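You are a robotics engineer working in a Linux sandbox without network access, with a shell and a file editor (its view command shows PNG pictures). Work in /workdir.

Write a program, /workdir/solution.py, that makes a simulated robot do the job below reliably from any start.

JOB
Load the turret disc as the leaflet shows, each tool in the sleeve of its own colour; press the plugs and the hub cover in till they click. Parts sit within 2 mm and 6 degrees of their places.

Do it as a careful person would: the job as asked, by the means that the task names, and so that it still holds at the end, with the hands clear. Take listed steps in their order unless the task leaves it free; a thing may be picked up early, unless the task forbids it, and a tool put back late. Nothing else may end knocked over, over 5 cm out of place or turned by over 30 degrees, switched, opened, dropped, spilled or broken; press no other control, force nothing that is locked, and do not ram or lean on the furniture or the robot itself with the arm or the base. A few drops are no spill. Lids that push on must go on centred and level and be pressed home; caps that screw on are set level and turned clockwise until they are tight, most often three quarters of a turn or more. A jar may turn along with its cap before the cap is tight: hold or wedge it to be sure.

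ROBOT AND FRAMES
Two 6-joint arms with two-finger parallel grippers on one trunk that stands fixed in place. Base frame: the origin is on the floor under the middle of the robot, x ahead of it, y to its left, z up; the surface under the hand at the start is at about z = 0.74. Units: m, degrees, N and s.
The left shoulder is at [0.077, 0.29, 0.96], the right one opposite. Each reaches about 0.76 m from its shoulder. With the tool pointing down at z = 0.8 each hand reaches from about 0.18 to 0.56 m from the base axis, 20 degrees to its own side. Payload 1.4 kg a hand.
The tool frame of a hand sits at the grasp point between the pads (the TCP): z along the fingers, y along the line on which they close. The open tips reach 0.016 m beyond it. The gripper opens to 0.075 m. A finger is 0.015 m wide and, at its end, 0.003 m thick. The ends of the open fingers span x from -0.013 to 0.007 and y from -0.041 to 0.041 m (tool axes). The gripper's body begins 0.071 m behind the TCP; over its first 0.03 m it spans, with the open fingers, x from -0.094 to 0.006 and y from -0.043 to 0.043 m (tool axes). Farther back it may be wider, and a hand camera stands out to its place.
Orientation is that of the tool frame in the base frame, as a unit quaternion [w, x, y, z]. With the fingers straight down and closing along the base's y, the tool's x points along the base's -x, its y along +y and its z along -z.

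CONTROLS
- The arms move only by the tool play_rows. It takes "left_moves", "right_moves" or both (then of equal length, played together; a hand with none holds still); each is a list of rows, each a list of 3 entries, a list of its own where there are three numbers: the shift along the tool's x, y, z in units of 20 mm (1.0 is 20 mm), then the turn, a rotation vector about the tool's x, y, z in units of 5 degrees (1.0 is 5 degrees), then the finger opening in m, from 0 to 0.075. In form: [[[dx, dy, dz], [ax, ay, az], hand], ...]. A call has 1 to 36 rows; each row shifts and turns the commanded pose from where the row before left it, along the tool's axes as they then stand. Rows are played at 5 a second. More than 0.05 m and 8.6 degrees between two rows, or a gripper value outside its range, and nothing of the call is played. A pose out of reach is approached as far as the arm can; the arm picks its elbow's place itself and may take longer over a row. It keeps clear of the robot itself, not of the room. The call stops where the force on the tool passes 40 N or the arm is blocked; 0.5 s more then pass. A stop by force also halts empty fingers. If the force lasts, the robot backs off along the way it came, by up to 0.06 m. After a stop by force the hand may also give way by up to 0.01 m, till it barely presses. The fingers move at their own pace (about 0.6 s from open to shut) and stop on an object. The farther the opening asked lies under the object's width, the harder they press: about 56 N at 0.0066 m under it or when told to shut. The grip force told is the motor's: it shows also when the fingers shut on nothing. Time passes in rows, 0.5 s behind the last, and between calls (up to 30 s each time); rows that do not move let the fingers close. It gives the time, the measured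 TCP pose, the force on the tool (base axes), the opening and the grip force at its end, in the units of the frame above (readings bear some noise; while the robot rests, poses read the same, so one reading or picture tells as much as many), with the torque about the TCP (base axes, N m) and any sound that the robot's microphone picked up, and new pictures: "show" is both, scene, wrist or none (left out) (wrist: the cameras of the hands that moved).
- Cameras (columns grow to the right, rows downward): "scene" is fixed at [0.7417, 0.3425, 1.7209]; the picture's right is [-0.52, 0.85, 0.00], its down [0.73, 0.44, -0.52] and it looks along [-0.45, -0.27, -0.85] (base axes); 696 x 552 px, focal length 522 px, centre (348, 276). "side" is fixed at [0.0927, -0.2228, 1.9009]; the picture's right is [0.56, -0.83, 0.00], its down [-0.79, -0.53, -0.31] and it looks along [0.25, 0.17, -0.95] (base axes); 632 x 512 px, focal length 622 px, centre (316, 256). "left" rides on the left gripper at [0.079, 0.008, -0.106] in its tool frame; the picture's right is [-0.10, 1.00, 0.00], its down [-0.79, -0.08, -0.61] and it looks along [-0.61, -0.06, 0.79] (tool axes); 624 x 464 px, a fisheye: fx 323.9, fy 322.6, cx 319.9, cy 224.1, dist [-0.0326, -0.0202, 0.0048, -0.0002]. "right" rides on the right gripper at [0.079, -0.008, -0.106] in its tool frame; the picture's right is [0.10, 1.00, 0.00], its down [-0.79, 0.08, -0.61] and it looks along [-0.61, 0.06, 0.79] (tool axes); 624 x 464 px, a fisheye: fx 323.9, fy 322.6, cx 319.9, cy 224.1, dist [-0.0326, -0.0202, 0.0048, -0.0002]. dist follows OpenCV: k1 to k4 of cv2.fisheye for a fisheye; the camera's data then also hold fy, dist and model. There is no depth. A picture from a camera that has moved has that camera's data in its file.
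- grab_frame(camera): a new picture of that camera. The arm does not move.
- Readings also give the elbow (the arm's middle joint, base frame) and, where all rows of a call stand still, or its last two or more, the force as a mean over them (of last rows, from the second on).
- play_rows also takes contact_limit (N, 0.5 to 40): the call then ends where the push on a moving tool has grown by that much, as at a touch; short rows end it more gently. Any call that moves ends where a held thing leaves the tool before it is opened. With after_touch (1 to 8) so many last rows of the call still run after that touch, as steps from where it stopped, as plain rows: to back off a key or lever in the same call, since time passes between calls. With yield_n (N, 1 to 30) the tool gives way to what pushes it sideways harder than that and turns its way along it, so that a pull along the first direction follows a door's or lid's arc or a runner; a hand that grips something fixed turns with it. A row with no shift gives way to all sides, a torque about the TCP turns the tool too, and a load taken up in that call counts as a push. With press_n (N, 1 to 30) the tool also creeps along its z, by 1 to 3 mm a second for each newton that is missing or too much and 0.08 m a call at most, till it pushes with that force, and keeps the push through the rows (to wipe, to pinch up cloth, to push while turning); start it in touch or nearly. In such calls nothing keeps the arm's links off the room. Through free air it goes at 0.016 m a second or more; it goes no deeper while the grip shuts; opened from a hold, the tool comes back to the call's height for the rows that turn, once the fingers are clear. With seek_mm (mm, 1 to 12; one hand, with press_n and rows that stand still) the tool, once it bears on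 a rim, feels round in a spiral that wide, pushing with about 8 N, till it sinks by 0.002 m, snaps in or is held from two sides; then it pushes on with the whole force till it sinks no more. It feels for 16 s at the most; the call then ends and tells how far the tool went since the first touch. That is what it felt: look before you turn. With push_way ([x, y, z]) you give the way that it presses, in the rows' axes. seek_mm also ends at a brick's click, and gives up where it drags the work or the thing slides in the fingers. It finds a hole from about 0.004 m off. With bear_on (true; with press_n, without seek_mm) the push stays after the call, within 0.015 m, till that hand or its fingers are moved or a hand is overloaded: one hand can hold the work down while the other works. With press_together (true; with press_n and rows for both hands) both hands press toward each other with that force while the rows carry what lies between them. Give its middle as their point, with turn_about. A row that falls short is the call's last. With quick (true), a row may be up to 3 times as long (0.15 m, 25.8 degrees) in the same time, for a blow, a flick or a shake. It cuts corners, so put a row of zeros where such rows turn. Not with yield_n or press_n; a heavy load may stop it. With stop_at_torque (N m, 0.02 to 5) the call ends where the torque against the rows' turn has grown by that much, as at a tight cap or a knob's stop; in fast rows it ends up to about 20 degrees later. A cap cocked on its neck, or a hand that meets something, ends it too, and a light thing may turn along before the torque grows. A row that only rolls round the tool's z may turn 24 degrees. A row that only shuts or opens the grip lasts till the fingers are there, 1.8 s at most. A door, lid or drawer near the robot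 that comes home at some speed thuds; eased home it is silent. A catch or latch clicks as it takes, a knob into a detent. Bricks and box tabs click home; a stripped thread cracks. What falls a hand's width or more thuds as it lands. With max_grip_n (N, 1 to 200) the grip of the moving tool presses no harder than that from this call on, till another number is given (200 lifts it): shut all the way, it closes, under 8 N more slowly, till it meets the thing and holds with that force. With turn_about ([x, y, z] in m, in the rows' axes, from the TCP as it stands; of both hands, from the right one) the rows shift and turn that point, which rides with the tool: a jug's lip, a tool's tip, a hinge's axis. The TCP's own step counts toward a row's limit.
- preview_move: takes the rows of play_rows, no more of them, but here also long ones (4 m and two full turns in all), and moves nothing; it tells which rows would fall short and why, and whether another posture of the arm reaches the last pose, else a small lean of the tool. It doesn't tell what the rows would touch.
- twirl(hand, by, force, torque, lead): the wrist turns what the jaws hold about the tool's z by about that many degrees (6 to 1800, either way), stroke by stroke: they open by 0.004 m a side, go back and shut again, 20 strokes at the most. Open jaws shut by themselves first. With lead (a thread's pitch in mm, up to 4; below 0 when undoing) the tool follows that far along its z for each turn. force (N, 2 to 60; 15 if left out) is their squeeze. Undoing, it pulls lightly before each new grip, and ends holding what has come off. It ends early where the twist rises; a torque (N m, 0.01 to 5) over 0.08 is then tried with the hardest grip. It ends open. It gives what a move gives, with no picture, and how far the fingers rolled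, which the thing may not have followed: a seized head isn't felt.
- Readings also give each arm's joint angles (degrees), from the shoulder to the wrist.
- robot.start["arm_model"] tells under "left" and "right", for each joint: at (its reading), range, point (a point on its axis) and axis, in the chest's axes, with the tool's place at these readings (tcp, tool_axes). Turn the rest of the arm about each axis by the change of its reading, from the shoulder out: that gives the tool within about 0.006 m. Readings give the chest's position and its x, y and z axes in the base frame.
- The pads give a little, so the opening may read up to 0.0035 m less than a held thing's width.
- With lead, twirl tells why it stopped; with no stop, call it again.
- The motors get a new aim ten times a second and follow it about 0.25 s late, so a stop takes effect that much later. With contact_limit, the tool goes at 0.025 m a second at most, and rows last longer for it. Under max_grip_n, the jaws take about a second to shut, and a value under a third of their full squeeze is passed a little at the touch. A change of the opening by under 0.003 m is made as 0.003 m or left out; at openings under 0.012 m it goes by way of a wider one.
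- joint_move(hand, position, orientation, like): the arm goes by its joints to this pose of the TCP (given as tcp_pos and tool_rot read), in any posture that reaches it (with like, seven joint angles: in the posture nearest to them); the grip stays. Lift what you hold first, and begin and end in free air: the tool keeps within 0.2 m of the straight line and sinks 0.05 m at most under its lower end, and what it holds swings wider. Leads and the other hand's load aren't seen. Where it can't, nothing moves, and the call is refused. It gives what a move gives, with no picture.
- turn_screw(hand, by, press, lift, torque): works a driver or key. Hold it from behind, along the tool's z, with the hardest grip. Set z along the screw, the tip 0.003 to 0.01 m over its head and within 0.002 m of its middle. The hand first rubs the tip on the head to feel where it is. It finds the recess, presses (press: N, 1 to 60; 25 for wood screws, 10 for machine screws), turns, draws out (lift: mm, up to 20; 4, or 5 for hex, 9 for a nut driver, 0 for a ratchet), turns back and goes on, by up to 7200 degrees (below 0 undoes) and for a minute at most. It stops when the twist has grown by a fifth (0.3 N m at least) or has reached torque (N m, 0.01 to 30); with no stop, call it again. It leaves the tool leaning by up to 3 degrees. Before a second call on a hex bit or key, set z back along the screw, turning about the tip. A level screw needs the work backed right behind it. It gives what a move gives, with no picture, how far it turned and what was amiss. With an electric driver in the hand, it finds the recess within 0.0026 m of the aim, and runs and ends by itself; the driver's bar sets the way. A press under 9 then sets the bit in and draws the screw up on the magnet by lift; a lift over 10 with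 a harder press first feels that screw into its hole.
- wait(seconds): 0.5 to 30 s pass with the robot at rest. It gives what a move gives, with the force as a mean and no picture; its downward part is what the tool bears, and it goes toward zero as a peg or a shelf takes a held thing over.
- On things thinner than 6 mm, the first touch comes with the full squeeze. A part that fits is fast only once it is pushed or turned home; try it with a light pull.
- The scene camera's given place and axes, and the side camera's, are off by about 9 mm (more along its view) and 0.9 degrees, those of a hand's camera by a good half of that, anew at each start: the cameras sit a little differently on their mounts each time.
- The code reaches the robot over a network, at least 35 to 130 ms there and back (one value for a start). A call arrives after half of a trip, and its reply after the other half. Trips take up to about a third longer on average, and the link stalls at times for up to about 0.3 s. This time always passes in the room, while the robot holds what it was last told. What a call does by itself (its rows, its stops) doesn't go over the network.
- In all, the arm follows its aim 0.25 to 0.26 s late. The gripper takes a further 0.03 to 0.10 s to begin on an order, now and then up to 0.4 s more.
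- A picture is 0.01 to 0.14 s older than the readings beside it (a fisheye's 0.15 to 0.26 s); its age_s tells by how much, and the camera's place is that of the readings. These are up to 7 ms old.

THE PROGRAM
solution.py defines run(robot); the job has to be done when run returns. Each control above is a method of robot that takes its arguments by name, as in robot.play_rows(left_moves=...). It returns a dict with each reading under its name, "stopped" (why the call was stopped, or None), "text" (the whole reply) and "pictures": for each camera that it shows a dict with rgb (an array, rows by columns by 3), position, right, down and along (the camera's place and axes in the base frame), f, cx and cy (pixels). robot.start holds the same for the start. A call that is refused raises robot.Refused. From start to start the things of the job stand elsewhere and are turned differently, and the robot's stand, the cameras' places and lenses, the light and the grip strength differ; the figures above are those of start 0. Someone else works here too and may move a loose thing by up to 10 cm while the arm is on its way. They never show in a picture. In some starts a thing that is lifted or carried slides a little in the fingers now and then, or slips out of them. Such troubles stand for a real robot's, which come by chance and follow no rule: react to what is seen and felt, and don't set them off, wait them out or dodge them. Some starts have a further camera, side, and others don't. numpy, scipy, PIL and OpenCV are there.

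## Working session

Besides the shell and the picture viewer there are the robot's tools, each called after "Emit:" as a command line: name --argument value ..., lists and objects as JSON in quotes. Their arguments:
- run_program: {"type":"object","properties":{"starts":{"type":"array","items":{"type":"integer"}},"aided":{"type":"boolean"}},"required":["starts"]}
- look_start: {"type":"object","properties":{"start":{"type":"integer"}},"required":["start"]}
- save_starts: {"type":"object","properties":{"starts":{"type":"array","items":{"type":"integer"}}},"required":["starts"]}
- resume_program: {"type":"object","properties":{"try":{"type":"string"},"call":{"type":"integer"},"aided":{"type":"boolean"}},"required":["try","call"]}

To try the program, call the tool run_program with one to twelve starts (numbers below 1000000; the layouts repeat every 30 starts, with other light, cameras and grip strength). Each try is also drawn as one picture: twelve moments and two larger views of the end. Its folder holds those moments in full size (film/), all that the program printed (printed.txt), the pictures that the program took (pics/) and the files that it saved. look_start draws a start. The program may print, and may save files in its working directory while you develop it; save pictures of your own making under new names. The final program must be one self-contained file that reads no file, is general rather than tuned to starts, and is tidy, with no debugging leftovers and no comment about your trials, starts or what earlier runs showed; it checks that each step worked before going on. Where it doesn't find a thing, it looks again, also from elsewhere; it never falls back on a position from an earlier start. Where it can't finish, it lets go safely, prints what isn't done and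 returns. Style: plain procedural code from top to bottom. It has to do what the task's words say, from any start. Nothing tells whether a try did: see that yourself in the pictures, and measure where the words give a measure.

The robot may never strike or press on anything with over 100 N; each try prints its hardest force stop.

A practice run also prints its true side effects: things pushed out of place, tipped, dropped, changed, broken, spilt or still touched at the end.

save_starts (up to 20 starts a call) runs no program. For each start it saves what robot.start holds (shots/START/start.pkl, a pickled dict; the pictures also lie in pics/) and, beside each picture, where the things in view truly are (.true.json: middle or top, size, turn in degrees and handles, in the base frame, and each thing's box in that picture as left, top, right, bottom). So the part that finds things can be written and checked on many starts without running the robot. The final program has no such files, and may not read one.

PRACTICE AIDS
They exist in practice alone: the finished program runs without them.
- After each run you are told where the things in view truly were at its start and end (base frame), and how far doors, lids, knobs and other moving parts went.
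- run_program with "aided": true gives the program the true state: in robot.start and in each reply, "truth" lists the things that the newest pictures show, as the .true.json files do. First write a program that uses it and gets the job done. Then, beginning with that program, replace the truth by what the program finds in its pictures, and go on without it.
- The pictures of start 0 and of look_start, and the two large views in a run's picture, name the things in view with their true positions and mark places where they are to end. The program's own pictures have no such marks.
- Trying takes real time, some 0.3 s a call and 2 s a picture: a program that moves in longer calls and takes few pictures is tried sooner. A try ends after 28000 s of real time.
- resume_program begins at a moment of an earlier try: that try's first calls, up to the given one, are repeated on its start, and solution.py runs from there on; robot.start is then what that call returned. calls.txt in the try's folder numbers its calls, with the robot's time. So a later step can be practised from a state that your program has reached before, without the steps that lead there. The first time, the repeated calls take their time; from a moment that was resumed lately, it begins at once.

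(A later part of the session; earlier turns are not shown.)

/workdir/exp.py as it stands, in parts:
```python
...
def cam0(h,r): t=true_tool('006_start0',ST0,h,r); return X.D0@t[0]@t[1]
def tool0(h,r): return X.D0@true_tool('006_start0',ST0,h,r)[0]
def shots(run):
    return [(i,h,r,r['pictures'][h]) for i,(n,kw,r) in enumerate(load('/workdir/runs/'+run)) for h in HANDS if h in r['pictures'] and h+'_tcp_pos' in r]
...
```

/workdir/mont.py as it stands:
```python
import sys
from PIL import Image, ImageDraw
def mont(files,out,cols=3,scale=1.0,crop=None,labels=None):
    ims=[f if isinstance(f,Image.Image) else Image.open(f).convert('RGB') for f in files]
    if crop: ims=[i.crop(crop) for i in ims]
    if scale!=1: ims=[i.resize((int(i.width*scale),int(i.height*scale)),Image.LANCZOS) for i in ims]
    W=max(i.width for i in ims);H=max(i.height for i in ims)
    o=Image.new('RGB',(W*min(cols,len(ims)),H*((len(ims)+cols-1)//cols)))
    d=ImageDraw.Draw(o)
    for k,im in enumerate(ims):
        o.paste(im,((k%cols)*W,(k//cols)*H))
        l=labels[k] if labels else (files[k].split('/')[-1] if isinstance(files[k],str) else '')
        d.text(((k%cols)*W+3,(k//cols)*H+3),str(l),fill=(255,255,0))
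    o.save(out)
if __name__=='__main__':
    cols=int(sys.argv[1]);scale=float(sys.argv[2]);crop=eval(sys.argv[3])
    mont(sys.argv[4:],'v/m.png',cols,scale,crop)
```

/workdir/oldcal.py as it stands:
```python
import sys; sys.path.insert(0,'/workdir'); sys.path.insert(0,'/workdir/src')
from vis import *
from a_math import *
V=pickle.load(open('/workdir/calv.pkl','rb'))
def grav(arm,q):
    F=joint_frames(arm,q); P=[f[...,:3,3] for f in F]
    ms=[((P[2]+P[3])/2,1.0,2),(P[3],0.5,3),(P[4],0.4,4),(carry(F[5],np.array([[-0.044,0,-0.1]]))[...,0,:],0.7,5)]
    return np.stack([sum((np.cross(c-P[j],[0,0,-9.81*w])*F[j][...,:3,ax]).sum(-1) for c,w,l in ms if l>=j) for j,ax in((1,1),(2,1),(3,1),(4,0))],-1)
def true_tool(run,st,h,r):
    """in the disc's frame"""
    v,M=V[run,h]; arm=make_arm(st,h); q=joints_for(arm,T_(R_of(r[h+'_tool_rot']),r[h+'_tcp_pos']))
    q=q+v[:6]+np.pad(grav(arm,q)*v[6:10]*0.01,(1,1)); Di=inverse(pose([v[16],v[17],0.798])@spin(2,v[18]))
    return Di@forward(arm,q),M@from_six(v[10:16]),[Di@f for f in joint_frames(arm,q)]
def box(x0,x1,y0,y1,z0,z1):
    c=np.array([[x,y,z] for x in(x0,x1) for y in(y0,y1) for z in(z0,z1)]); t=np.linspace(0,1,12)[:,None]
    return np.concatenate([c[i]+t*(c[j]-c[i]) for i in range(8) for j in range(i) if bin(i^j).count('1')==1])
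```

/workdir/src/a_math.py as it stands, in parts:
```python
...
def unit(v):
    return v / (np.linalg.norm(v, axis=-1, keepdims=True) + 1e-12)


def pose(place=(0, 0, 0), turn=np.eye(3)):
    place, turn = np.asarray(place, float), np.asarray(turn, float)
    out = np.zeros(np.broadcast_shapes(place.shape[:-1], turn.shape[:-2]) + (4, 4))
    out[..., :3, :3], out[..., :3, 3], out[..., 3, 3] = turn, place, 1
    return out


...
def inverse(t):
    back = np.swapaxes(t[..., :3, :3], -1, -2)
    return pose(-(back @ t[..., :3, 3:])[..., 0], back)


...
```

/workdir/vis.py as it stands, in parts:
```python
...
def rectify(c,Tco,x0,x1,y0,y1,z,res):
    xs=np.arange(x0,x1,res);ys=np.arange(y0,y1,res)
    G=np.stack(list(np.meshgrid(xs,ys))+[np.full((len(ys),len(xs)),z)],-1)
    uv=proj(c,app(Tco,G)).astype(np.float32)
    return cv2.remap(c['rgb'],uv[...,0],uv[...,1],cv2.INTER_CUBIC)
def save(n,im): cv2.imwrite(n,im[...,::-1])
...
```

Emit:
run_program --starts '[0]' --aided true

```text
start 0: the program ran to its end; ended at 289 s after 193 calls; force stops 2, the hardest at 52 N; side effects: none; picture: runs/011_start0/film.png
truly, at the start (base frame, m): tool holder middle [0.206, 0.378, 0.775], turned 22.0 degrees; red reducing sleeve middle [0.309, -0.335, 0.758], turned 128.0 degrees; spotting drill middle [0.44, -0.458, 0.786], turned -90.0 degrees; tool holder middle [0.303, 0.087, 0.775], turned -164.0 degrees; blue reducing sleeve middle [0.501, -0.256, 0.758], turned -49.0 degrees; twist drill middle [0.44, -0.296, 0.798], turned -90.0 degrees; tool holder middle [0.222, 0.148, 0.775], turned 26.0 degrees; green reducing sleeve middle [0.443, -0.5, 0.758], turned -2.0 degrees; reamer middle [0.44, -0.404, 0.794], turned -90.0 degrees; tool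 holder middle [0.239, 0.28, 0.775], turned -114.0 degrees; white reducing sleeve middle [0.214, -0.251, 0.758], turned -145.0 degrees; countersink middle [0.529, -0.085, 0.782], turned -177.0 degrees; tool holder middle [0.525, 0.227, 0.775], turned 104.0 degrees; orange reducing sleeve middle [0.322, -0.452, 0.758], turned 24.0 degrees; bar stop middle [0.416, -0.183, 0.778], turned 165.0 degrees; blanking plug middle [0.208, -0.139, 0.753], turned 153.0 degrees
truly, at the end (base frame, m): tool holder middle [0.206, 0.378, 0.775], turned 22.0 degrees; red reducing sleeve middle [0.31, -0.335, 0.758], turned 127.0 degrees; spotting drill middle [0.44, -0.457, 0.787], turned -90.0 degrees; tool holder middle [0.303, 0.087, 0.775], turned -164.0 degrees; blue reducing sleeve middle [0.501, -0.256, 0.758], turned -49.0 degrees; twist drill middle [0.44, -0.296, 0.798], turned -97.0 degrees; tool holder middle [0.222, 0.148, 0.775], turned 26.0 degrees; green reducing sleeve middle [0.443, -0.5, 0.758], turned -2.0 degrees; reamer middle [0.44, -0.404, 0.794], turned -82.0 degrees; tool holder middle [0.239, 0.28, 0.775], turned -114.0 degrees; white reducing sleeve middle [0.214, -0.251, 0.758], turned -145.0 degrees; countersink middle [0.529, -0.085, 0.782], turned -177.0 degrees; tool holder middle [0.525, 0.227, 0.775], turned 104.0 degrees; orange reducing sleeve middle [0.324, -0.452, 0.758], turned 25.0 degrees; bar stop middle [0.377, -0.203, 0.769], turned -129.0 degrees; blanking plug middle [0.221, -0.207, 0.753], turned 152.0 degrees
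```

```bash
cd /workdir && grep -nE "shut|down|at |stop|LIMIT|reach" runs/011_start0/out.txt | cut -c1-330
```

```text
6:6  r [ 290.7 -174.9  817.9] F [-0.1, -0.6, -0.4] w 0.0701 0.1 t 10.7 stops so far: 1, the hardest at 40 N | stopped in row 4 (right hand): the force on the tool passed its limit at 40 N (the readings are from after the stop); the commanded pose is now the measured one
7:7  r [ 290.9 -174.6  816.9] F [-0.2, -3.9, 17.2] w 0.0694 0.1 t 11.7 stops so far: 1, the hardest at 40 N
8:8 at cover r [ 288.  -174.6  818.6] F [1.3, 0.5, 1.8] w 0.0701 0.0 t 13.0 stops so far: 1, the hardest at 40 N | stopped in row 1 (right hand): the force on the tool changed by as much as was asked; the commanded pose now lies on the row's line, as far along as the tool got
9:9  r [ 286.6 -174.9  817.9] F [-0.3, -0.3, 3.0] w 0.0701 0.0 t 14.2 stops so far: 2, the hardest at 52 N | stopped in row 3 (right hand): the force on the tool passed its limit at 52 N (the readings are from after the stop); the commanded pose is now the measured one
10:10 shut r [ 291.1 -174.5  813.4] F [-3.0, 0.3, 0.0] w 0.0 35.3 t 17.4 stops so far: 2, the hardest at 52 N
11:11  r [ 292.6 -173.5  795.9] F [2.6, 0.9, -2.1] w 0.0 35.4 t 18.6 stops so far: 2, the hardest at 52 N
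12:12  r [ 290.5 -173.2  904. ] F [-0.8, -0.8, -2.6] w 0.0 35.6 t 20.1 stops so far: 2, the hardest at 52 N
13:13 cover r [362.2 -28.3 936.6] F [-7.1, -5.2, -2.3] w 0.0 35.4 t 21.9 stops so far: 2, the hardest at 52 N
14:14  r [348.3  -1.5 918.7] F [-0.5, -1.0, 1.0] w 0.0 36.0 t 23.3 stops so far: 2, the hardest at 52 N
15:15  l [280.4 111.  901.5] F [-0.3, -0.2, 1.2] w 0.075 0.1 t 24.1 stops so far: 2, the hardest at 52 N
16:16  r [347.8  -0.9 982.6] F [-3.0, -3.1, -1.9] w 0.0 35.3 t 25.4 stops so far: 2, the hardest at 52 N
17:17  r [318.   50.8 982.2] F [3.7, 1.8, 2.2] w 0.0 35.4 t 26.4 stops so far: 2, the hardest at 52 N
18:18  l [280.4 111.  901.5] F [-0.6, -0.4, -0.3] w 0.075 0.1 t 27.2 stops so far: 2, the hardest at 52 N
19:19  r [361.6 -26.3 967.6] F [-2.0, -1.8, -1.0] w 0.0 36.1 t 28.7 stops so far: 2, the hardest at 52 N
20:20  r [ 291.5 -171.4  906.1] F [3.3, 2.4, 0.9] w 0.0 35.9 t 30.5 stops so far: 2, the hardest at 52 N
21:21  r [ 294.3 -172.3  797.5] F [-2.0, 1.0, 2.5] w 0.0 36.5 t 31.9 stops so far: 2, the hardest at 52 N
22:22  r [ 287.  -174.4  797.1] F [-0.1, 1.2, 0.0] w 0.0 35.5 t 32.9 stops so far: 2, the hardest at 52 N
23:23 down r [ 287.8 -174.7  795. ] F [0.7, 0.9, -0.4] w 0.0 35.5 t 34.0 stops so far: 2, the hardest at 52 N | stopped in row 1 (right hand): the force on the tool changed by as much as was asked; the commanded pose now lies on the row's line, as far along as the tool got
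24:24  r [ 281.6 -179.3  796.3] F [-2.6, -1.6, 1.3] w 0.0701 0.1 t 35.2 stops so far: 2, the hardest at 52 N
25:25  r [ 287.9 -176.6  909.2] F [-3.7, -1.7, -2.7] w 0.0702 0.0 t 37.4 stops so far: 2, the hardest at 52 N
26:26  r [ 208.9 -140.2  925.2] F [-1.4, -2.7, -1.5] w 0.0413 0.0 t 39.2 stops so far: 2, the hardest at 52 N
27:27  r [ 207.8 -140.7  818.1] F [-0.8, -0.4, 1.9] w 0.0413 0.1 t 40.6 stops so far: 2, the hardest at 52 N
28:28  r [ 207.6 -139.5  812.2] F [1.9, 0.7, -1.6] w 0.0413 0.1 t 41.6 stops so far: 2, the hardest at 52 N
29:29 at plug r [ 208.2 -139.3  777.9] F [0.6, 1.4, 0.3] w 0.0413 0.0 t 43.7 stops so far: 2, the hardest at 52 N
30:30  r [ 207.8 -138.9  773.4] F [-0.7, -0.3, -0.2] w 0.0413 0.0 t 44.7 stops so far: 2, the hardest at 52 N
31:31 shut r [ 207.4 -139.9  772.7] F [0.9, -0.5, 0.3] w 0.0 3.3 t 47.3 stops so far: 2, the hardest at 52 N
32:32  r [ 206.  -140.3  815. ] F [0.0, -0.2, -1.4] w 0.0 3.6 t 48.9 stops so far: 2, the hardest at 52 N
33:33  r [ 206.7 -141.2  923.3] F [-0.5, -1.5, -2.7] w 0.0 3.5 t 50.3 stops so far: 2, the hardest at 52 N
34:34 plug r [359.6 -32.3 941.6] F [-5.8, -3.2, -2.7] w 0.0 3.8 t 52.5 stops so far: 2, the hardest at 52 N
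35:35  r [345.3  -6.  923.1] F [-1.1, -1.3, -0.5] w 0.0 3.2 t 53.9 stops so far: 2, the hardest at 52 N
36:36  l [280.5 111.1 901.5] F [-1.3, -0.9, 0.6] w 0.075 0.0 t 54.7 stops so far: 2, the hardest at 52 N
37:37  r [344.5  -5.9 988.5] F [-5.1, -4.7, -3.2] w 0.0 3.6 t 55.9 stops so far: 2, the hardest at 52 N
38:38  r [314.5  46.7 987.5] F [-5.8, -6.9, -3.2] w 0.0 3.6 t 56.9 stops so far: 2, the hardest at 52 N
39:39  l [280.5 111.1 901.5] F [-0.1, -0.2, -0.2] w 0.075 0.1 t 57.7 stops so far: 2, the hardest at 52 N
40:40  r [359.8 -30.6 970.6] F [-4.5, -3.6, -1.4] w 0.0 3.9 t 59.1 stops so far: 2, the hardest at 52 N
41:41  r [ 208.  -140.1  925.6] F [3.5, 1.3, 1.0] w 0.0 3.2 t 61.1 stops so far: 2, the hardest at 52 N
42:42  r [ 208.2 -137.9  816.7] F [-0.2, -1.4, 1.8] w 0.0 3.6 t 62.5 stops so far: 2, the hardest at 52 N
43:43  r [ 206.5 -139.9  813.8] F [-1.1, -1.3, 0.1] w 0.0 3.6 t 63.5 stops so far: 2, the hardest at 52 N
44:44 down r [ 206.6 -138.6  769.2] F [1.1, -0.2, 2.8] w 0.0 3.1 t 65.9 stops so far: 2, the hardest at 52 N
45:45  r [ 206.7 -139.1  768.9] F [0.6, -0.1, 0.6] w 0.04 0.1 t 67.1 stops so far: 2, the hardest at 52 N
46:46  r [ 206.6 -141.9  923.8] F [1.8, -1.4, -3.2] w 0.04 0.1 t 69.9 stops so far: 2, the hardest at 52 N
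47:47  r [ 217.  -252.   928.8] F [3.5, 1.5, 1.6] w 0.055 0.1 t 71.3 stops so far: 2, the hardest at 52 N
48:48  r [ 216.5 -252.5  854.4] F [-0.5, 0.2, 1.9] w 0.055 0.1 t 72.5 right hand out of reach, approached as far as the arm can: row 3 (row 3: the arm would meet the robot's body; short by 0.007 m and 0.0 degrees) | stops so far: 2, the hardest at 52 N
49:49  r [ 216.4 -252.5  854.5] F [-0.6, -0.4, 1.4] w 0.055 0.1 t 73.3 right hand out of reach, approached as far as the arm can: row 1 (row 1: the arm would meet the robot's body; short by 0.018 m and 0.0 degrees) | stops so far: 2, the hardest at 52 N
50:50 at white r [ 216.4 -252.5  854.5] F [-0.8, 0.1, -0.1] w 0.055 0.1 t 74.2 right hand out of reach, approached as far as the arm can: row 1 (row 1: the arm would meet the robot's body; short by 0.026 m and 0.0 degrees) | stops so far: 2, the hardest at 52 N
51:51  r [ 216.4 -252.5  854.5] F [-0.4, 0.8, 1.1] w 0.055 0.1 t 75.0 right hand out of reach, approached as far as the arm can: row 1 (row 1: the arm would meet the robot's body; short by 0.024 m and 0.0 degrees) | stops so far: 2, the hardest at 52 N
52:52 shut r [ 215.4 -252.3  853.4] F [0.0, -0.1, -0.7] w 0.0 32.1 t 77.8 stops so far: 2, the hardest at 52 N
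53:53  r [ 215.4 -252.3  853.4] F [0.0, 0.2, -0.4] w 0.0 32.1 t 78.6 right hand out of reach, approached as far as the arm can: row 1 (row 1: the arm would meet the robot's body; short by 0.009 m and 0.0 degrees) | stops so far: 2, the hardest at 52 N
54:54  r [ 210.8 -253.2  925.9] F [-2.2, -1.4, -3.2] w 0.0 32.3 t 79.8 stops so far: 2, the hardest at 52 N
55:55 white r [356.7 -33.4 940.5] F [-6.9, -4.2, -1.7] w 0.0 32.3 t 82.4 stops so far: 2, the hardest at 52 N
56:56  r [343.6  -6.9 921.8] F [-0.6, -1.2, -0.2] w 0.0 31.8 t 83.8 stops so far: 2, the hardest at 52 N
57:57  l [280.5 111.1 901.3] F [-0.8, -1.0, -0.2] w 0.075 0.2 t 84.6 stops so far: 2, the hardest at 52 N
58:58  r [343.3  -6.5 984.7] F [-5.3, -4.1, -3.4] w 0.0 32.0 t 85.8 stops so far: 2, the hardest at 52 N
59:59  r [312.6  47.3 985.8] F [-6.9, -9.1, -4.7] w 0.0 32.1 t 86.8 stops so far: 2, the hardest at 52 N
60:60  l [280.5 111.1 901.3] F [-1.1, -0.4, -0.4] w 0.075 0.0 t 87.6 stops so far: 2, the hardest at 52 N
61:61  r [356.5 -31.4 967.3] F [-6.4, -5.1, -3.4] w 0.0 32.1 t 89.2 stops so far: 2, the hardest at 52 N
62:62  r [ 210.4 -253.8  926.4] F [-3.5, -0.7, -1.1] w 0.0 31.7 t 91.5 stops so far: 2, the hardest at 52 N
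63:63  r [ 212.2 -253.5  874.1] F [0.0, 1.2, 0.8] w 0.0 31.8 t 92.8 right hand out of reach, approached as far as the arm can: row 3 (row 3: the arm would meet the robot's body; short by 0.026 m and 0.0 degrees) | stops so far: 2, the hardest at 52 N
64:64  r [ 212.1 -253.5  874.1] F [0.5, 0.7, 1.0] w 0.0 32.0 t 93.5 right hand out of reach, approached as far as the arm can: row 1 (row 1: the arm would meet the robot's body; short by 0.028 m and 0.0 degrees) | stops so far: 2, the hardest at 52 N
65:65 down r [ 212.1 -253.5  874.1] F [0.0, -0.1, 0.7] w 0.0 31.8 t 94.3 right hand out of reach, approached as far as the arm can: row 1 (row 1: the arm would meet the robot's body; short by 0.026 m and 0.0 degrees) | stops so far: 2, the hardest at 52 N
66:66  r [ 211.8 -253.6  872.6] F [0.7, 0.7, 0.1] w 0.0548 0.1 t 95.5 stops so far: 2, the hardest at 52 N
67:67  r [ 212.7 -251.7  924.8] F [-0.6, 0.7, -3.5] w 0.0548 0.0 t 97.0 stops so far: 2, the hardest at 52 N
68:68  r [ 309.6 -334.1  926.8] F [-5.0, 1.9, -1.2] w 0.0548 0.0 t 98.6 stops so far: 2, the hardest at 52 N
69:69  r [ 309.3 -335.4  817.5] F [-0.6, 0.9, 1.9] w 0.0548 0.1 t 100.0 stops so far: 2, the hardest at 52 N
70:70  r [ 308.  -335.7  815.7] F [1.2, 1.6, -0.1] w 0.0548 0.1 t 101.0 stops so far: 2, the hardest at 52 N
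71:71 at red r [ 308.8 -336.2  777.7] F [0.4, -0.4, 2.0] w 0.0548 0.1 t 103.2 stops so far: 2, the hardest at 52 N
72:72  r [ 308.8 -334.3  777.7] F [-0.4, -0.3, 0.8] w 0.0548 0.1 t 104.2 stops so far: 2, the hardest at 52 N
73:73 shut r [ 308.  -333.7  776.9] F [-1.0, -0.5, 0.6] w 0.0313 27.7 t 106.0 stops so far: 2, the hardest at 52 N
74:74  r [ 307.2 -335.6  813. ] F [-0.5, 0.2, -2.4] w 0.0313 28.4 t 107.4 stops so far: 2, the hardest at 52 N
75:75  r [ 307.6 -335.7  924. ] F [0.5, -0.1, -3.6] w 0.0313 28.7 t 108.8 stops so far: 2, the hardest at 52 N
76:76 red r [361.5 -29.9 934. ] F [4.7, 3.3, 0.5] w 0.0313 28.6 t 111.7 stops so far: 2, the hardest at 52 N
77:77  r [345.3  -5.1 915.4] F [-1.5, 0.2, -0.8] w 0.0313 27.5 t 113.1 stops so far: 2, the hardest at 52 N
78:78  l [280.6 111.2 901.3] F [-1.0, -0.2, -0.2] w 0.075 0.1 t 114.0 stops so far: 2, the hardest at 52 N
79:79  r [345.1  -5.5 976.4] F [-4.9, -4.4, -5.1] w 0.0313 28.0 t 115.2 stops so far: 2, the hardest at 52 N
80:80  r [313.5  46.8 979. ] F [-5.0, -5.6, -5.3] w 0.0313 28.3 t 116.2 stops so far: 2, the hardest at 52 N
81:81  l [280.6 111.2 901.3] F [0.5, 0.1, 0.2] w 0.075 0.1 t 117.0 stops so far: 2, the hardest at 52 N
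82:82  r [361.  -28.4 965.6] F [4.8, 4.1, 1.1] w 0.0313 28.3 t 118.4 stops so far: 2, the hardest at 52 N
83:83  r [ 309.6 -335.6  922.8] F [2.5, 1.1, -2.4] w 0.0313 28.2 t 121.2 stops so far: 2, the hardest at 52 N
84:84  r [ 308.6 -336.2  815.8] F [0.7, -0.2, 0.3] w 0.0313 28.1 t 122.6 stops so far: 2, the hardest at 52 N
85:85  r [ 307.9 -335.3  816.1] F [-1.6, 0.9, -1.3] w 0.0313 27.3 t 123.6 stops so far: 2, the hardest at 52 N
86:86 down r [ 308.1 -336.3  777. ] F [-0.9, 0.4, 0.5] w 0.0313 28.2 t 126.3 stops so far: 2, the hardest at 52 N | stopped in row 2 (right hand): the force on the tool changed by as much as was asked; the commanded pose now lies on the row's line, as far along as the tool got
87:87  r [ 308.4 -336.5  776.6] F [-0.8, -0.2, 0.8] w 0.0554 0.0 t 127.2 stops so far: 2, the hardest at 52 N
88:88  r [ 306.9 -334.9  923.7] F [0.8, 0.2, -1.9] w 0.0554 0.0 t 130.0 stops so far: 2, the hardest at 52 N
89:89  r [ 321.6 -452.1  926.3] F [-5.8, 2.8, -1.1] w 0.0554 0.0 t 131.6 stops so far: 2, the hardest at 52 N
90:90  r [ 323.3 -454.2  817.9] F [-0.2, 0.5, 3.3] w 0.0554 0.1 t 132.9 stops so far: 2, the hardest at 52 N
91:91  r [ 319.6 -451.7  815.6] F [1.0, -0.8, -0.1] w 0.0554 0.1 t 133.9 stops so far: 2, the hardest at 52 N
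92:92 at orange r [ 322.6 -453.   777.7] F [-0.1, -1.3, 3.1] w 0.0554 0.0 t 136.2 stops so far: 2, the hardest at 52 N
93:93  r [ 320.2 -452.   776.8] F [0.9, -1.5, -0.3] w 0.0554 0.0 t 137.2 stops so far: 2, the hardest at 52 N
94:94 shut r [ 320.2 -451.9  776.9] F [-0.4, -0.7, 0.3] w 0.0313 26.8 t 139.0 stops so far: 2, the hardest at 52 N
95:95  r [ 319.6 -451.   812.2] F [0.3, -0.2, -1.6] w 0.0313 27.0 t 140.4 stops so far: 2, the hardest at 52 N
96:96  r [ 322.7 -450.9  921.9] F [-1.1, -0.4, -2.7] w 0.0313 26.8 t 141.8 stops so far: 2, the hardest at 52 N
97:97 orange r [359.  -28.  938.9] F [-6.8, -5.0, -2.1] w 0.0313 27.0 t 145.2 stops so far: 2, the hardest at 52 N
98:98  r [344.6  -3.7 920.9] F [0.9, 0.1, -0.1] w 0.0313 26.5 t 146.6 stops so far: 2, the hardest at 52 N
99:99  l [280.7 111.3 901.3] F [-1.0, -0.2, -0.6] w 0.075 0.1 t 147.4 stops so far: 2, the hardest at 52 N
100:100  r [345.6  -3.9 984. ] F [-3.6, -3.0, -3.6] w 0.0313 26.8 t 148.6 stops so far: 2, the hardest at 52 N
101:101  r [316.7  48.4 982.6] F [-6.8, -7.8, -5.8] w 0.0313 26.9 t 149.8 stops so far: 2, the hardest at 52 N
102:102  l [280.7 111.3 901.3] F [-0.8, -0.1, -0.5] w 0.075 0.0 t 150.6 stops so far: 2, the hardest at 52 N
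103:103  r [361.7 -29.5 965.5] F [-3.4, -1.3, -0.4] w 0.0313 26.5 t 152.1 stops so far: 2, the hardest at 52 N
104:104  r [ 320.8 -452.9  925.2] F [-2.8, 1.9, -1.3] w 0.0313 27.0 t 155.8 stops so far: 2, the hardest at 52 N
105:105  r [ 320.2 -453.5  815.9] F [-0.5, 0.0, 0.7] w 0.0313 26.6 t 157.2 stops so far: 2, the hardest at 52 N
106:106  r [ 321.4 -451.5  817.3] F [-1.0, 0.3, -0.1] w 0.0313 26.8 t 158.2 stops so far: 2, the hardest at 52 N
107:107 down r [ 322.  -451.9  776.8] F [1.3, -0.5, 0.5] w 0.0313 26.6 t 160.9 stops so far: 2, the hardest at 52 N | stopped in row 2 (right hand): the force on the tool changed by as much as was asked; the commanded pose now lies on the row's line, as far along as the tool got
108:108  r [ 322.3 -450.1  776.2] F [0.8, -0.3, 0.2] w 0.0554 0.0 t 161.9 stops so far: 2, the hardest at 52 N
109:109  r [ 321.  -452.2  924.4] F [-2.1, 1.0, -1.9] w 0.0554 0.2 t 164.7 stops so far: 2, the hardest at 52 N
110:110  r [ 415.9 -182.   948.1] F [4.4, 0.5, 1.1] w 0.0504 0.0 t 167.3 stops so far: 2, the hardest at 52 N
111:111  r [ 418.2 -181.8  858.4] F [-2.0, -0.2, 1.4] w 0.0504 0.1 t 168.8 stops so far: 2, the hardest at 52 N
112:112  r [ 415.  -183.2  853.1] F [-5.1, -1.6, 0.4] w 0.0504 0.0 t 169.8 stops so far: 2, the hardest at 52 N
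113:113 at bar r [ 419.  -180.8  819. ] F [0.4, -0.1, 3.6] w 0.0504 0.0 t 171.8 stops so far: 2, the hardest at 52 N
114:114  r [ 417.8 -182.8  817.1] F [2.6, 0.1, 2.1] w 0.0504 0.0 t 172.8 stops so far: 2, the hardest at 52 N
115:115 shut r [ 417.6 -181.6  817.2] F [-2.7, -0.7, 2.1] w 0.0274 25.7 t 174.7 stops so far: 2, the hardest at 52 N
116:116  r [ 415.8 -181.1  847.9] F [4.3, 1.0, -3.3] w 0.0274 25.4 t 176.3 stops so far: 2, the hardest at 52 N
117:117  r [ 415.3 -181.6  939.3] F [0.0, 0.6, -3.7] w 0.0274 25.5 t 177.7 stops so far: 2, the hardest at 52 N
118:118 bar r [360.2 -30.4 933.9] F [-0.5, -1.0, -3.1] w 0.0273 27.9 t 180.3 stops so far: 2, the hardest at 52 N
119:119  r [345.   -3.7 917.5] F [0.4, -0.7, -1.5] w 0.0273 27.1 t 181.7 stops so far: 2, the hardest at 52 N
120:120  l [280.9 111.5 901.3] F [-0.7, 0.1, -0.2] w 0.075 0.1 t 182.5 stops so far: 2, the hardest at 52 N
121:121  r [346.3  -5.4 979.1] F [-1.2, -0.3, -3.6] w 0.0273 27.9 t 183.7 stops so far: 2, the hardest at 52 N
122:122  r [315.8  47.3 979.7] F [-7.0, -6.9, -6.5] w 0.0273 28.3 t 184.7 stops so far: 2, the hardest at 52 N
123:123  l [280.9 111.5 901.3] F [-0.7, -0.4, 0.0] w 0.075 0.0 t 185.5 stops so far: 2, the hardest at 52 N
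124:124  r [359.2 -29.5 961.4] F [-6.7, -5.1, -5.3] w 0.0273 28.0 t 186.9 stops so far: 2, the hardest at 52 N
125:125  r [ 417.4 -184.8  941.2] F [8.3, 2.5, 0.0] w 0.0273 27.7 t 188.7 stops so far: 2, the hardest at 52 N
126:126  r [ 417.1 -183.8  850.5] F [0.8, 0.2, -0.7] w 0.0273 28.2 t 190.2 stops so far: 2, the hardest at 52 N
127:127  r [ 415.8 -183.3  851. ] F [2.5, 0.4, -2.2] w 0.0273 28.2 t 191.1 stops so far: 2, the hardest at 52 N
128:128 down r [ 415.2 -183.7  846.9] F [-1.7, -0.8, -1.9] w 0.0273 27.7 t 192.1 stops so far: 2, the hardest at 52 N | stopped in row 1 (right hand): the force on the tool changed by as much as was asked; the commanded pose now lies on the row's line, as far along as the tool got
129:129  r [ 416.  -182.8  849.5] F [2.1, -0.5, -0.1] w 0.0503 0.0 t 193.1 stops so far: 2, the hardest at 52 N
130:130  r [ 416.5 -183.4  948.9] F [-7.3, -1.1, -2.1] w 0.0503 0.1 t 195.1 stops so far: 2, the hardest at 52 N
131:131  r [ 440.3 -294.8  949.2] F [-7.6, 0.5, -2.4] w 0.0404 0.0 t 196.5 stops so far: 2, the hardest at 52 N
132:132  r [ 443.  -295.3  878.1] F [0.7, -0.5, 1.8] w 0.0404 0.0 t 197.7 stops so far: 2, the hardest at 52 N
133:133  r [ 438.5 -294.7  868.9] F [-4.8, 0.9, -1.0] w 0.0404 0.0 t 198.7 stops so far: 2, the hardest at 52 N
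134:134 at twist r [ 441.8 -294.5  838.2] F [3.7, 0.8, 2.1] w 0.0404 0.1 t 200.6 stops so far: 2, the hardest at 52 N
135:135  r [ 439.5 -295.1  829.7] F [4.6, 0.1, -0.1] w 0.0404 0.0 t 201.6 stops so far: 2, the hardest at 52 N
136:136 shut r [ 439.2 -296.1  828. ] F [-5.0, 1.3, -0.2] w 0.0111 26.4 t 203.6 stops so far: 2, the hardest at 52 N
137:137  r [ 439.9 -294.4  870.6] F [-0.1, -0.5, -1.3] w 0.0111 26.9 t 205.2 stops so far: 2, the hardest at 52 N
138:138  r [ 439.7 -294.9  939.7] F [0.5, -0.6, -2.6] w 0.0111 27.1 t 206.4 stops so far: 2, the hardest at 52 N
139:139 twist r [360.  -26.9 945.7] F [-6.6, -4.4, -3.7] w 0.0109 26.9 t 209.1 stops so far: 2, the hardest at 52 N
140:140  r [343.6  -2.4 926.4] F [-6.7, -6.9, -3.0] w 0.0109 25.9 t 210.6 stops so far: 2, the hardest at 52 N
141:141  l [281.  112.  901.4] F [-0.4, -0.8, -0.1] w 0.075 0.0 t 211.4 stops so far: 2, the hardest at 52 N
142:142  r [344.2  -2.4 991.4] F [-2.5, -1.5, -3.8] w 0.0109 26.4 t 212.7 stops so far: 2, the hardest at 52 N
143:143  r [312.5  48.3 989.3] F [1.7, 1.2, 0.3] w 0.0109 26.0 t 213.7 stops so far: 2, the hardest at 52 N
144:144  l [281.  112.  901.4] F [0.2, -0.5, -0.3] w 0.075 0.1 t 214.5 stops so far: 2, the hardest at 52 N
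145:145  r [358.6 -29.5 974.9] F [-7.4, -4.0, -4.3] w 0.0109 27.2 t 215.9 stops so far: 2, the hardest at 52 N
146:146  r [ 440.9 -296.1  943.8] F [2.1, 0.4, 0.4] w 0.0109 26.3 t 218.5 stops so far: 2, the hardest at 52 N
147:147  r [ 442.3 -295.7  876.3] F [0.7, 1.1, 1.6] w 0.0109 26.6 t 219.7 stops so far: 2, the hardest at 52 N
148:148  r [ 439.1 -295.3  869.9] F [1.1, -0.4, 0.0] w 0.0109 26.1 t 220.7 stops so far: 2, the hardest at 52 N
149:149 down r [ 439.5 -295.6  840.9] F [0.3, -0.4, -1.0] w 0.0109 26.5 t 222.8 stops so far: 2, the hardest at 52 N | stopped in row 2 (right hand): the force on the tool changed by as much as was asked; the commanded pose now lies on the row's line, as far along as the tool got
150:150  r [ 439.5 -294.7  840.8] F [-2.3, -0.5, -0.4] w 0.04 0.1 t 223.8 stops so far: 2, the hardest at 52 N
151:151  r [ 440.4 -295.8  938.6] F [-2.6, 0.4, -2.1] w 0.04 0.2 t 225.8 stops so far: 2, the hardest at 52 N
152:152  r [ 441.2 -403.5  941.5] F [-10.5, 3.5, -3.4] w 0.04 0.0 t 227.2 stops so far: 2, the hardest at 52 N
153:153  r [ 441.2 -403.5  872.5] F [-0.6, -0.8, 1.1] w 0.04 0.1 t 228.4 stops so far: 2, the hardest at 52 N
154:154  r [ 439.8 -402.9  868.8] F [-1.9, -0.1, 0.1] w 0.04 0.0 t 229.4 stops so far: 2, the hardest at 52 N
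155:155 at reamer r [ 441.9 -403.2  833.2] F [-0.6, -0.3, 1.8] w 0.04 0.0 t 231.5 stops so far: 2, the hardest at 52 N
156:156  r [ 439.2 -403.4  828.8] F [-7.7, 2.3, 0.7] w 0.04 0.0 t 232.5 stops so far: 2, the hardest at 52 N
157:157 shut r [ 438.8 -403.4  826.5] F [0.3, -0.3, -1.5] w 0.0143 29.8 t 234.3 stops so far: 2, the hardest at 52 N
158:158  r [ 440.8 -404.3  865.9] F [10.0, -2.4, -1.3] w 0.0143 28.7 t 236.0 stops so far: 2, the hardest at 52 N
159:159  r [ 440.5 -403.   934.2] F [-4.5, 1.3, -3.2] w 0.0143 29.9 t 237.3 stops so far: 2, the hardest at 52 N
160:160 reamer r [360.3 -29.6 940.4] F [-4.6, -3.8, -3.5] w 0.0143 29.7 t 240.6 stops so far: 2, the hardest at 52 N
161:161  r [344.8  -3.4 922. ] F [-0.6, -0.3, -0.2] w 0.0143 29.5 t 241.9 stops so far: 2, the hardest at 52 N
162:162  l [281.3 112.2 901.5] F [-1.3, -0.1, -0.2] w 0.075 0.1 t 242.8 stops so far: 2, the hardest at 52 N
163:163  r [343.9  -5.1 983.4] F [-2.3, -2.7, -2.7] w 0.0143 29.8 t 244.0 stops so far: 2, the hardest at 52 N
164:164  r [313.   47.8 983.8] F [1.3, 0.8, -0.8] w 0.0143 29.4 t 245.0 stops so far: 2, the hardest at 52 N
165:165  l [281.3 112.2 901.5] F [-0.4, 0.4, 1.1] w 0.075 0.0 t 245.8 stops so far: 2, the hardest at 52 N
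166:166  r [361.4 -28.9 970.9] F [-2.5, -2.5, -2.3] w 0.0143 29.5 t 247.2 stops so far: 2, the hardest at 52 N
167:167  r [ 440.6 -403.6  938.7] F [-11.2, 3.7, -4.8] w 0.0143 29.4 t 250.4 stops so far: 2, the hardest at 52 N
168:168  r [ 440.1 -403.5  869.5] F [4.7, -1.9, 0.5] w 0.0143 29.7 t 251.6 stops so far: 2, the hardest at 52 N
169:169  r [ 440.1 -403.4  869.3] F [-4.0, 0.9, -1.2] w 0.0143 29.5 t 252.6 stops so far: 2, the hardest at 52 N
170:170 down r [ 440.3 -404.1  868.3] F [-0.1, 0.5, -0.2] w 0.0143 29.0 t 253.4 stops so far: 2, the hardest at 52 N | stopped in row 1 (right hand): the force on the tool changed by as much as was asked; the commanded pose now lies on the row's line, as far along as the tool got
171:171  r [ 440.1 -403.7  868. ] F [1.1, -0.6, -0.6] w 0.0402 0.1 t 254.4 stops so far: 2, the hardest at 52 N
172:172  r [ 440.8 -404.   938.7] F [-3.0, 0.8, -2.9] w 0.0402 0.2 t 256.0 stops so far: 2, the hardest at 52 N
173:173  r [ 441.4 -459.2  933.3] F [0.8, 0.6, -0.5] w 0.0402 0.1 t 257.0 stops so far: 2, the hardest at 52 N
174:174  r [ 442.2 -459.7  865.3] F [-1.4, -0.4, 1.7] w 0.0402 0.3 t 258.2 stops so far: 2, the hardest at 52 N
175:175  r [ 439.9 -457.2  858.3] F [-1.6, -0.1, 0.4] w 0.0402 0.0 t 259.2 stops so far: 2, the hardest at 52 N
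176:176 at spot r [ 441.5 -457.9  823.7] F [-3.8, 1.1, 0.5] w 0.0402 0.1 t 261.2 stops so far: 2, the hardest at 52 N
177:177  r [ 440.  -459.   819.8] F [8.0, -2.4, -0.9] w 0.0402 0.1 t 262.2 stops so far: 2, the hardest at 52 N
178:178 shut r [ 439.6 -457.8  818.5] F [0.6, -0.2, 0.3] w 0.0092 35.1 t 264.4 stops so far: 2, the hardest at 52 N
179:179  r [ 440.4 -457.3  856.6] F [-0.9, 0.1, -2.3] w 0.0092 35.3 t 266.1 stops so far: 2, the hardest at 52 N
180:180  r [ 441.1 -457.1  927.1] F [-0.3, -0.3, -2.3] w 0.0092 34.8 t 267.3 stops so far: 2, the hardest at 52 N
181:181 spot r [360.1 -29.6 940.6] F [-5.6, -4.2, -2.4] w 0.0092 35.5 t 270.9 stops so far: 2, the hardest at 52 N
182:182  r [344.1  -3.6 922.8] F [0.3, -0.4, -0.1] w 0.0092 34.8 t 272.3 stops so far: 2, the hardest at 52 N
183:183  l [281.5 112.3 901.6] F [-0.4, 0.1, 0.3] w 0.075 0.1 t 273.2 stops so far: 2, the hardest at 52 N
184:184  r [343.7  -4.1 986.5] F [-4.0, -3.6, -3.5] w 0.0092 35.1 t 274.4 stops so far: 2, the hardest at 52 N
185:185  r [314.   47.9 987. ] F [-2.9, -4.3, -2.2] w 0.0092 34.7 t 275.4 stops so far: 2, the hardest at 52 N
186:186  l [281.5 112.3 901.6] F [-0.4, -1.3, 0.0] w 0.075 0.0 t 276.2 stops so far: 2, the hardest at 52 N
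187:187  r [359.3 -29.3 970.7] F [2.8, 4.0, 0.3] w 0.0092 35.3 t 277.6 stops so far: 2, the hardest at 52 N
188:188  r [ 439.1 -456.5  931.7] F [-9.6, 4.7, -3.4] w 0.0092 35.2 t 281.2 stops so far: 2, the hardest at 52 N
189:189  r [ 440.5 -458.4  863.8] F [-2.5, 1.4, 0.2] w 0.0092 35.7 t 282.4 stops so far: 2, the hardest at 52 N
190:190  r [ 440.6 -458.4  859.8] F [0.4, 0.8, -0.2] w 0.0092 34.8 t 283.5 stops so far: 2, the hardest at 52 N
191:191 down r [ 439.7 -457.6  822.9] F [-0.4, 0.1, -1.1] w 0.0092 35.3 t 285.9 stops so far: 2, the hardest at 52 N | stopped in row 2 (right hand): the force on the tool changed by as much as was asked; the commanded pose now lies on the row's line, as far along as the tool got
192:192  r [ 439.2 -457.8  823.8] F [-1.9, 0.3, -1.1] w 0.04 0.0 t 286.9 stops so far: 2, the hardest at 52 N
193:193  r [ 439.9 -459.   928.9] F [4.8, -0.9, 0.7] w 0.04 0.1 t 289.1 stops so far: 2, the hardest at 52 N
```

View /workdir/runs/011_start0/film.png

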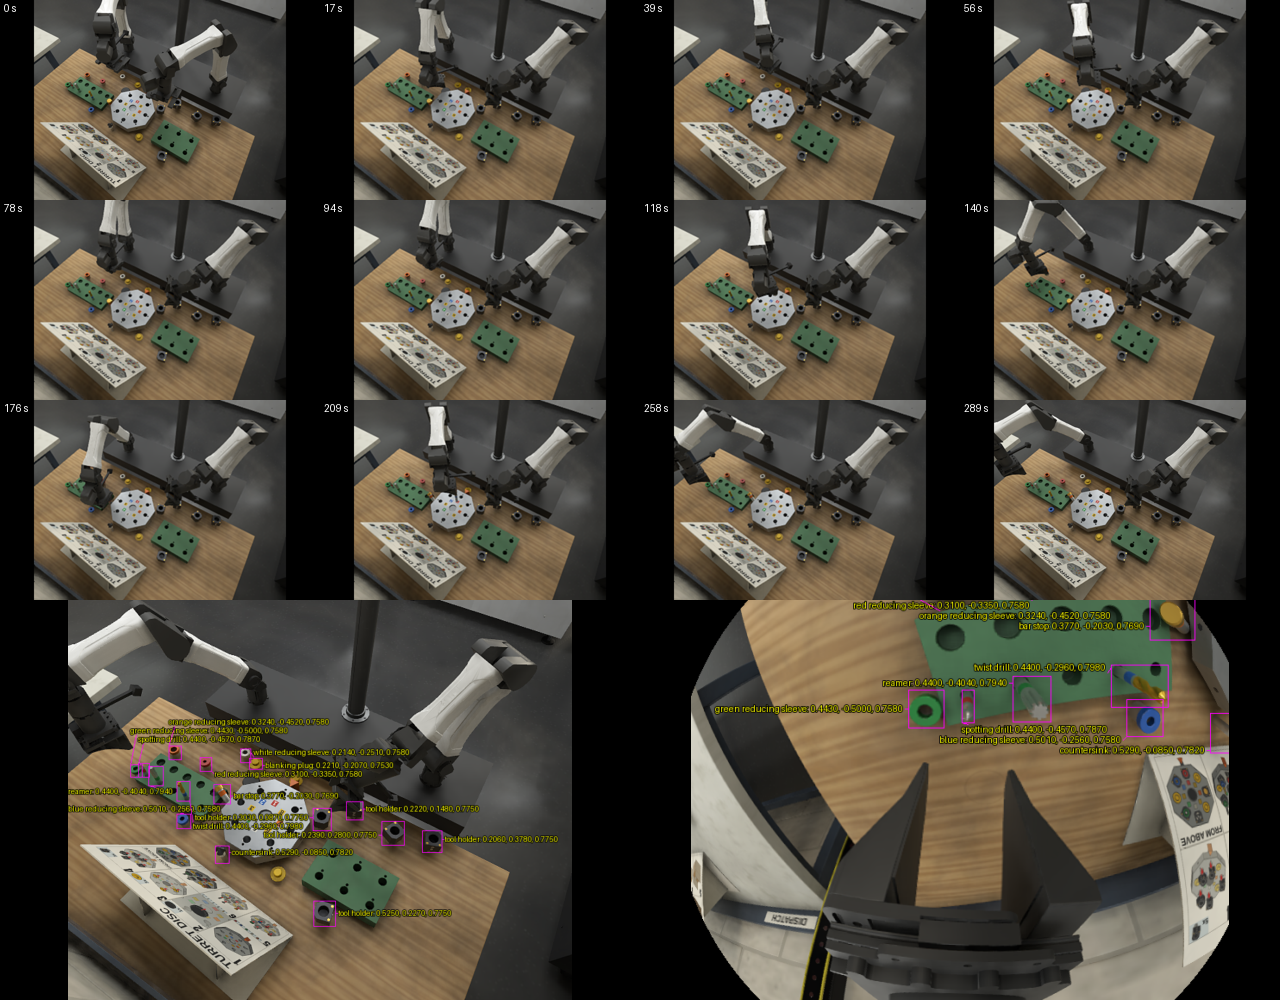

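```bash
cd /workdir && python3 - <<'E'
from exp import *
from mont import *
S=shots('011_start0'); print([(i,h[0]) for i,h,r,c in S])
S={i:(c,cam0(h,r),r) for i,h,r,c in S if i}
ims=[Image.fromarray(S[i][0]['rgb']).rotate(180) for i in (7,10,28,31,73,115)]
mont(ims,'v/m.png',3,0.9,labels=(7,10,28,31,73,115))
# profiles
out=[]
for i in (78,99,120,141,162,183):
    c,Tc,r=S[i]; T=tool0('right',r); ax=T[:3,2]; v=T[:3,3]-Tc[:3,3]; v-=ax*(v@ax); v=unit(v)
    F=pose(T[:3,3],np.stack([np.cross(ax,v),ax,v],1))
    im=rectify(c,inverse(Tc)@F,-0.025,0.025,-0.025,0.095,0,0.000125)
    im=np.clip(im*1.3,0,255).astype(np.uint8)
    for k in range(-20,95,10): cv2.line(im,(0,(k+25)*8),(14,(k+25)*8),(255,255,0),1); cv2.putText(im,str(k),(16,(k+25)*8+4),0,0.4,(255,255,0))
    out.append(im[:,40:-40] if 0 else im)
save('v/a.png',cv2.resize(np.hstack(out),None,fx=0.75,fy=0.75,interpolation=cv2.INTER_AREA))
E
```

```text
[(0, 'l'), (0, 'r'), (7, 'r'), (10, 'r'), (14, 'r'), (15, 'l'), (18, 'l'), (28, 'r'), (31, 'r'), (35, 'r'), (36, 'l'), (39, 'l'), (49, 'r'), (52, 'r'), (56, 'r'), (57, 'l'), (60, 'l'), (70, 'r'), (73, 'r'), (77, 'r'), (78, 'l'), (81, 'l'), (91, 'r'), (94, 'r'), (98, 'r'), (99, 'l'), (102, 'l'), (112, 'r'), (115, 'r'), (119, 'r'), (120, 'l'), (123, 'l'), (133, 'r'), (136, 'r'), (140, 'r'), (141, 'l'), (144, 'l'), (154, 'r'), (157, 'r'), (161, 'r'), (162, 'l'), (165, 'l'), (175, 'r'), (178, 'r'), (182, 'r'), (183, 'l'), (186, 'l')]
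```

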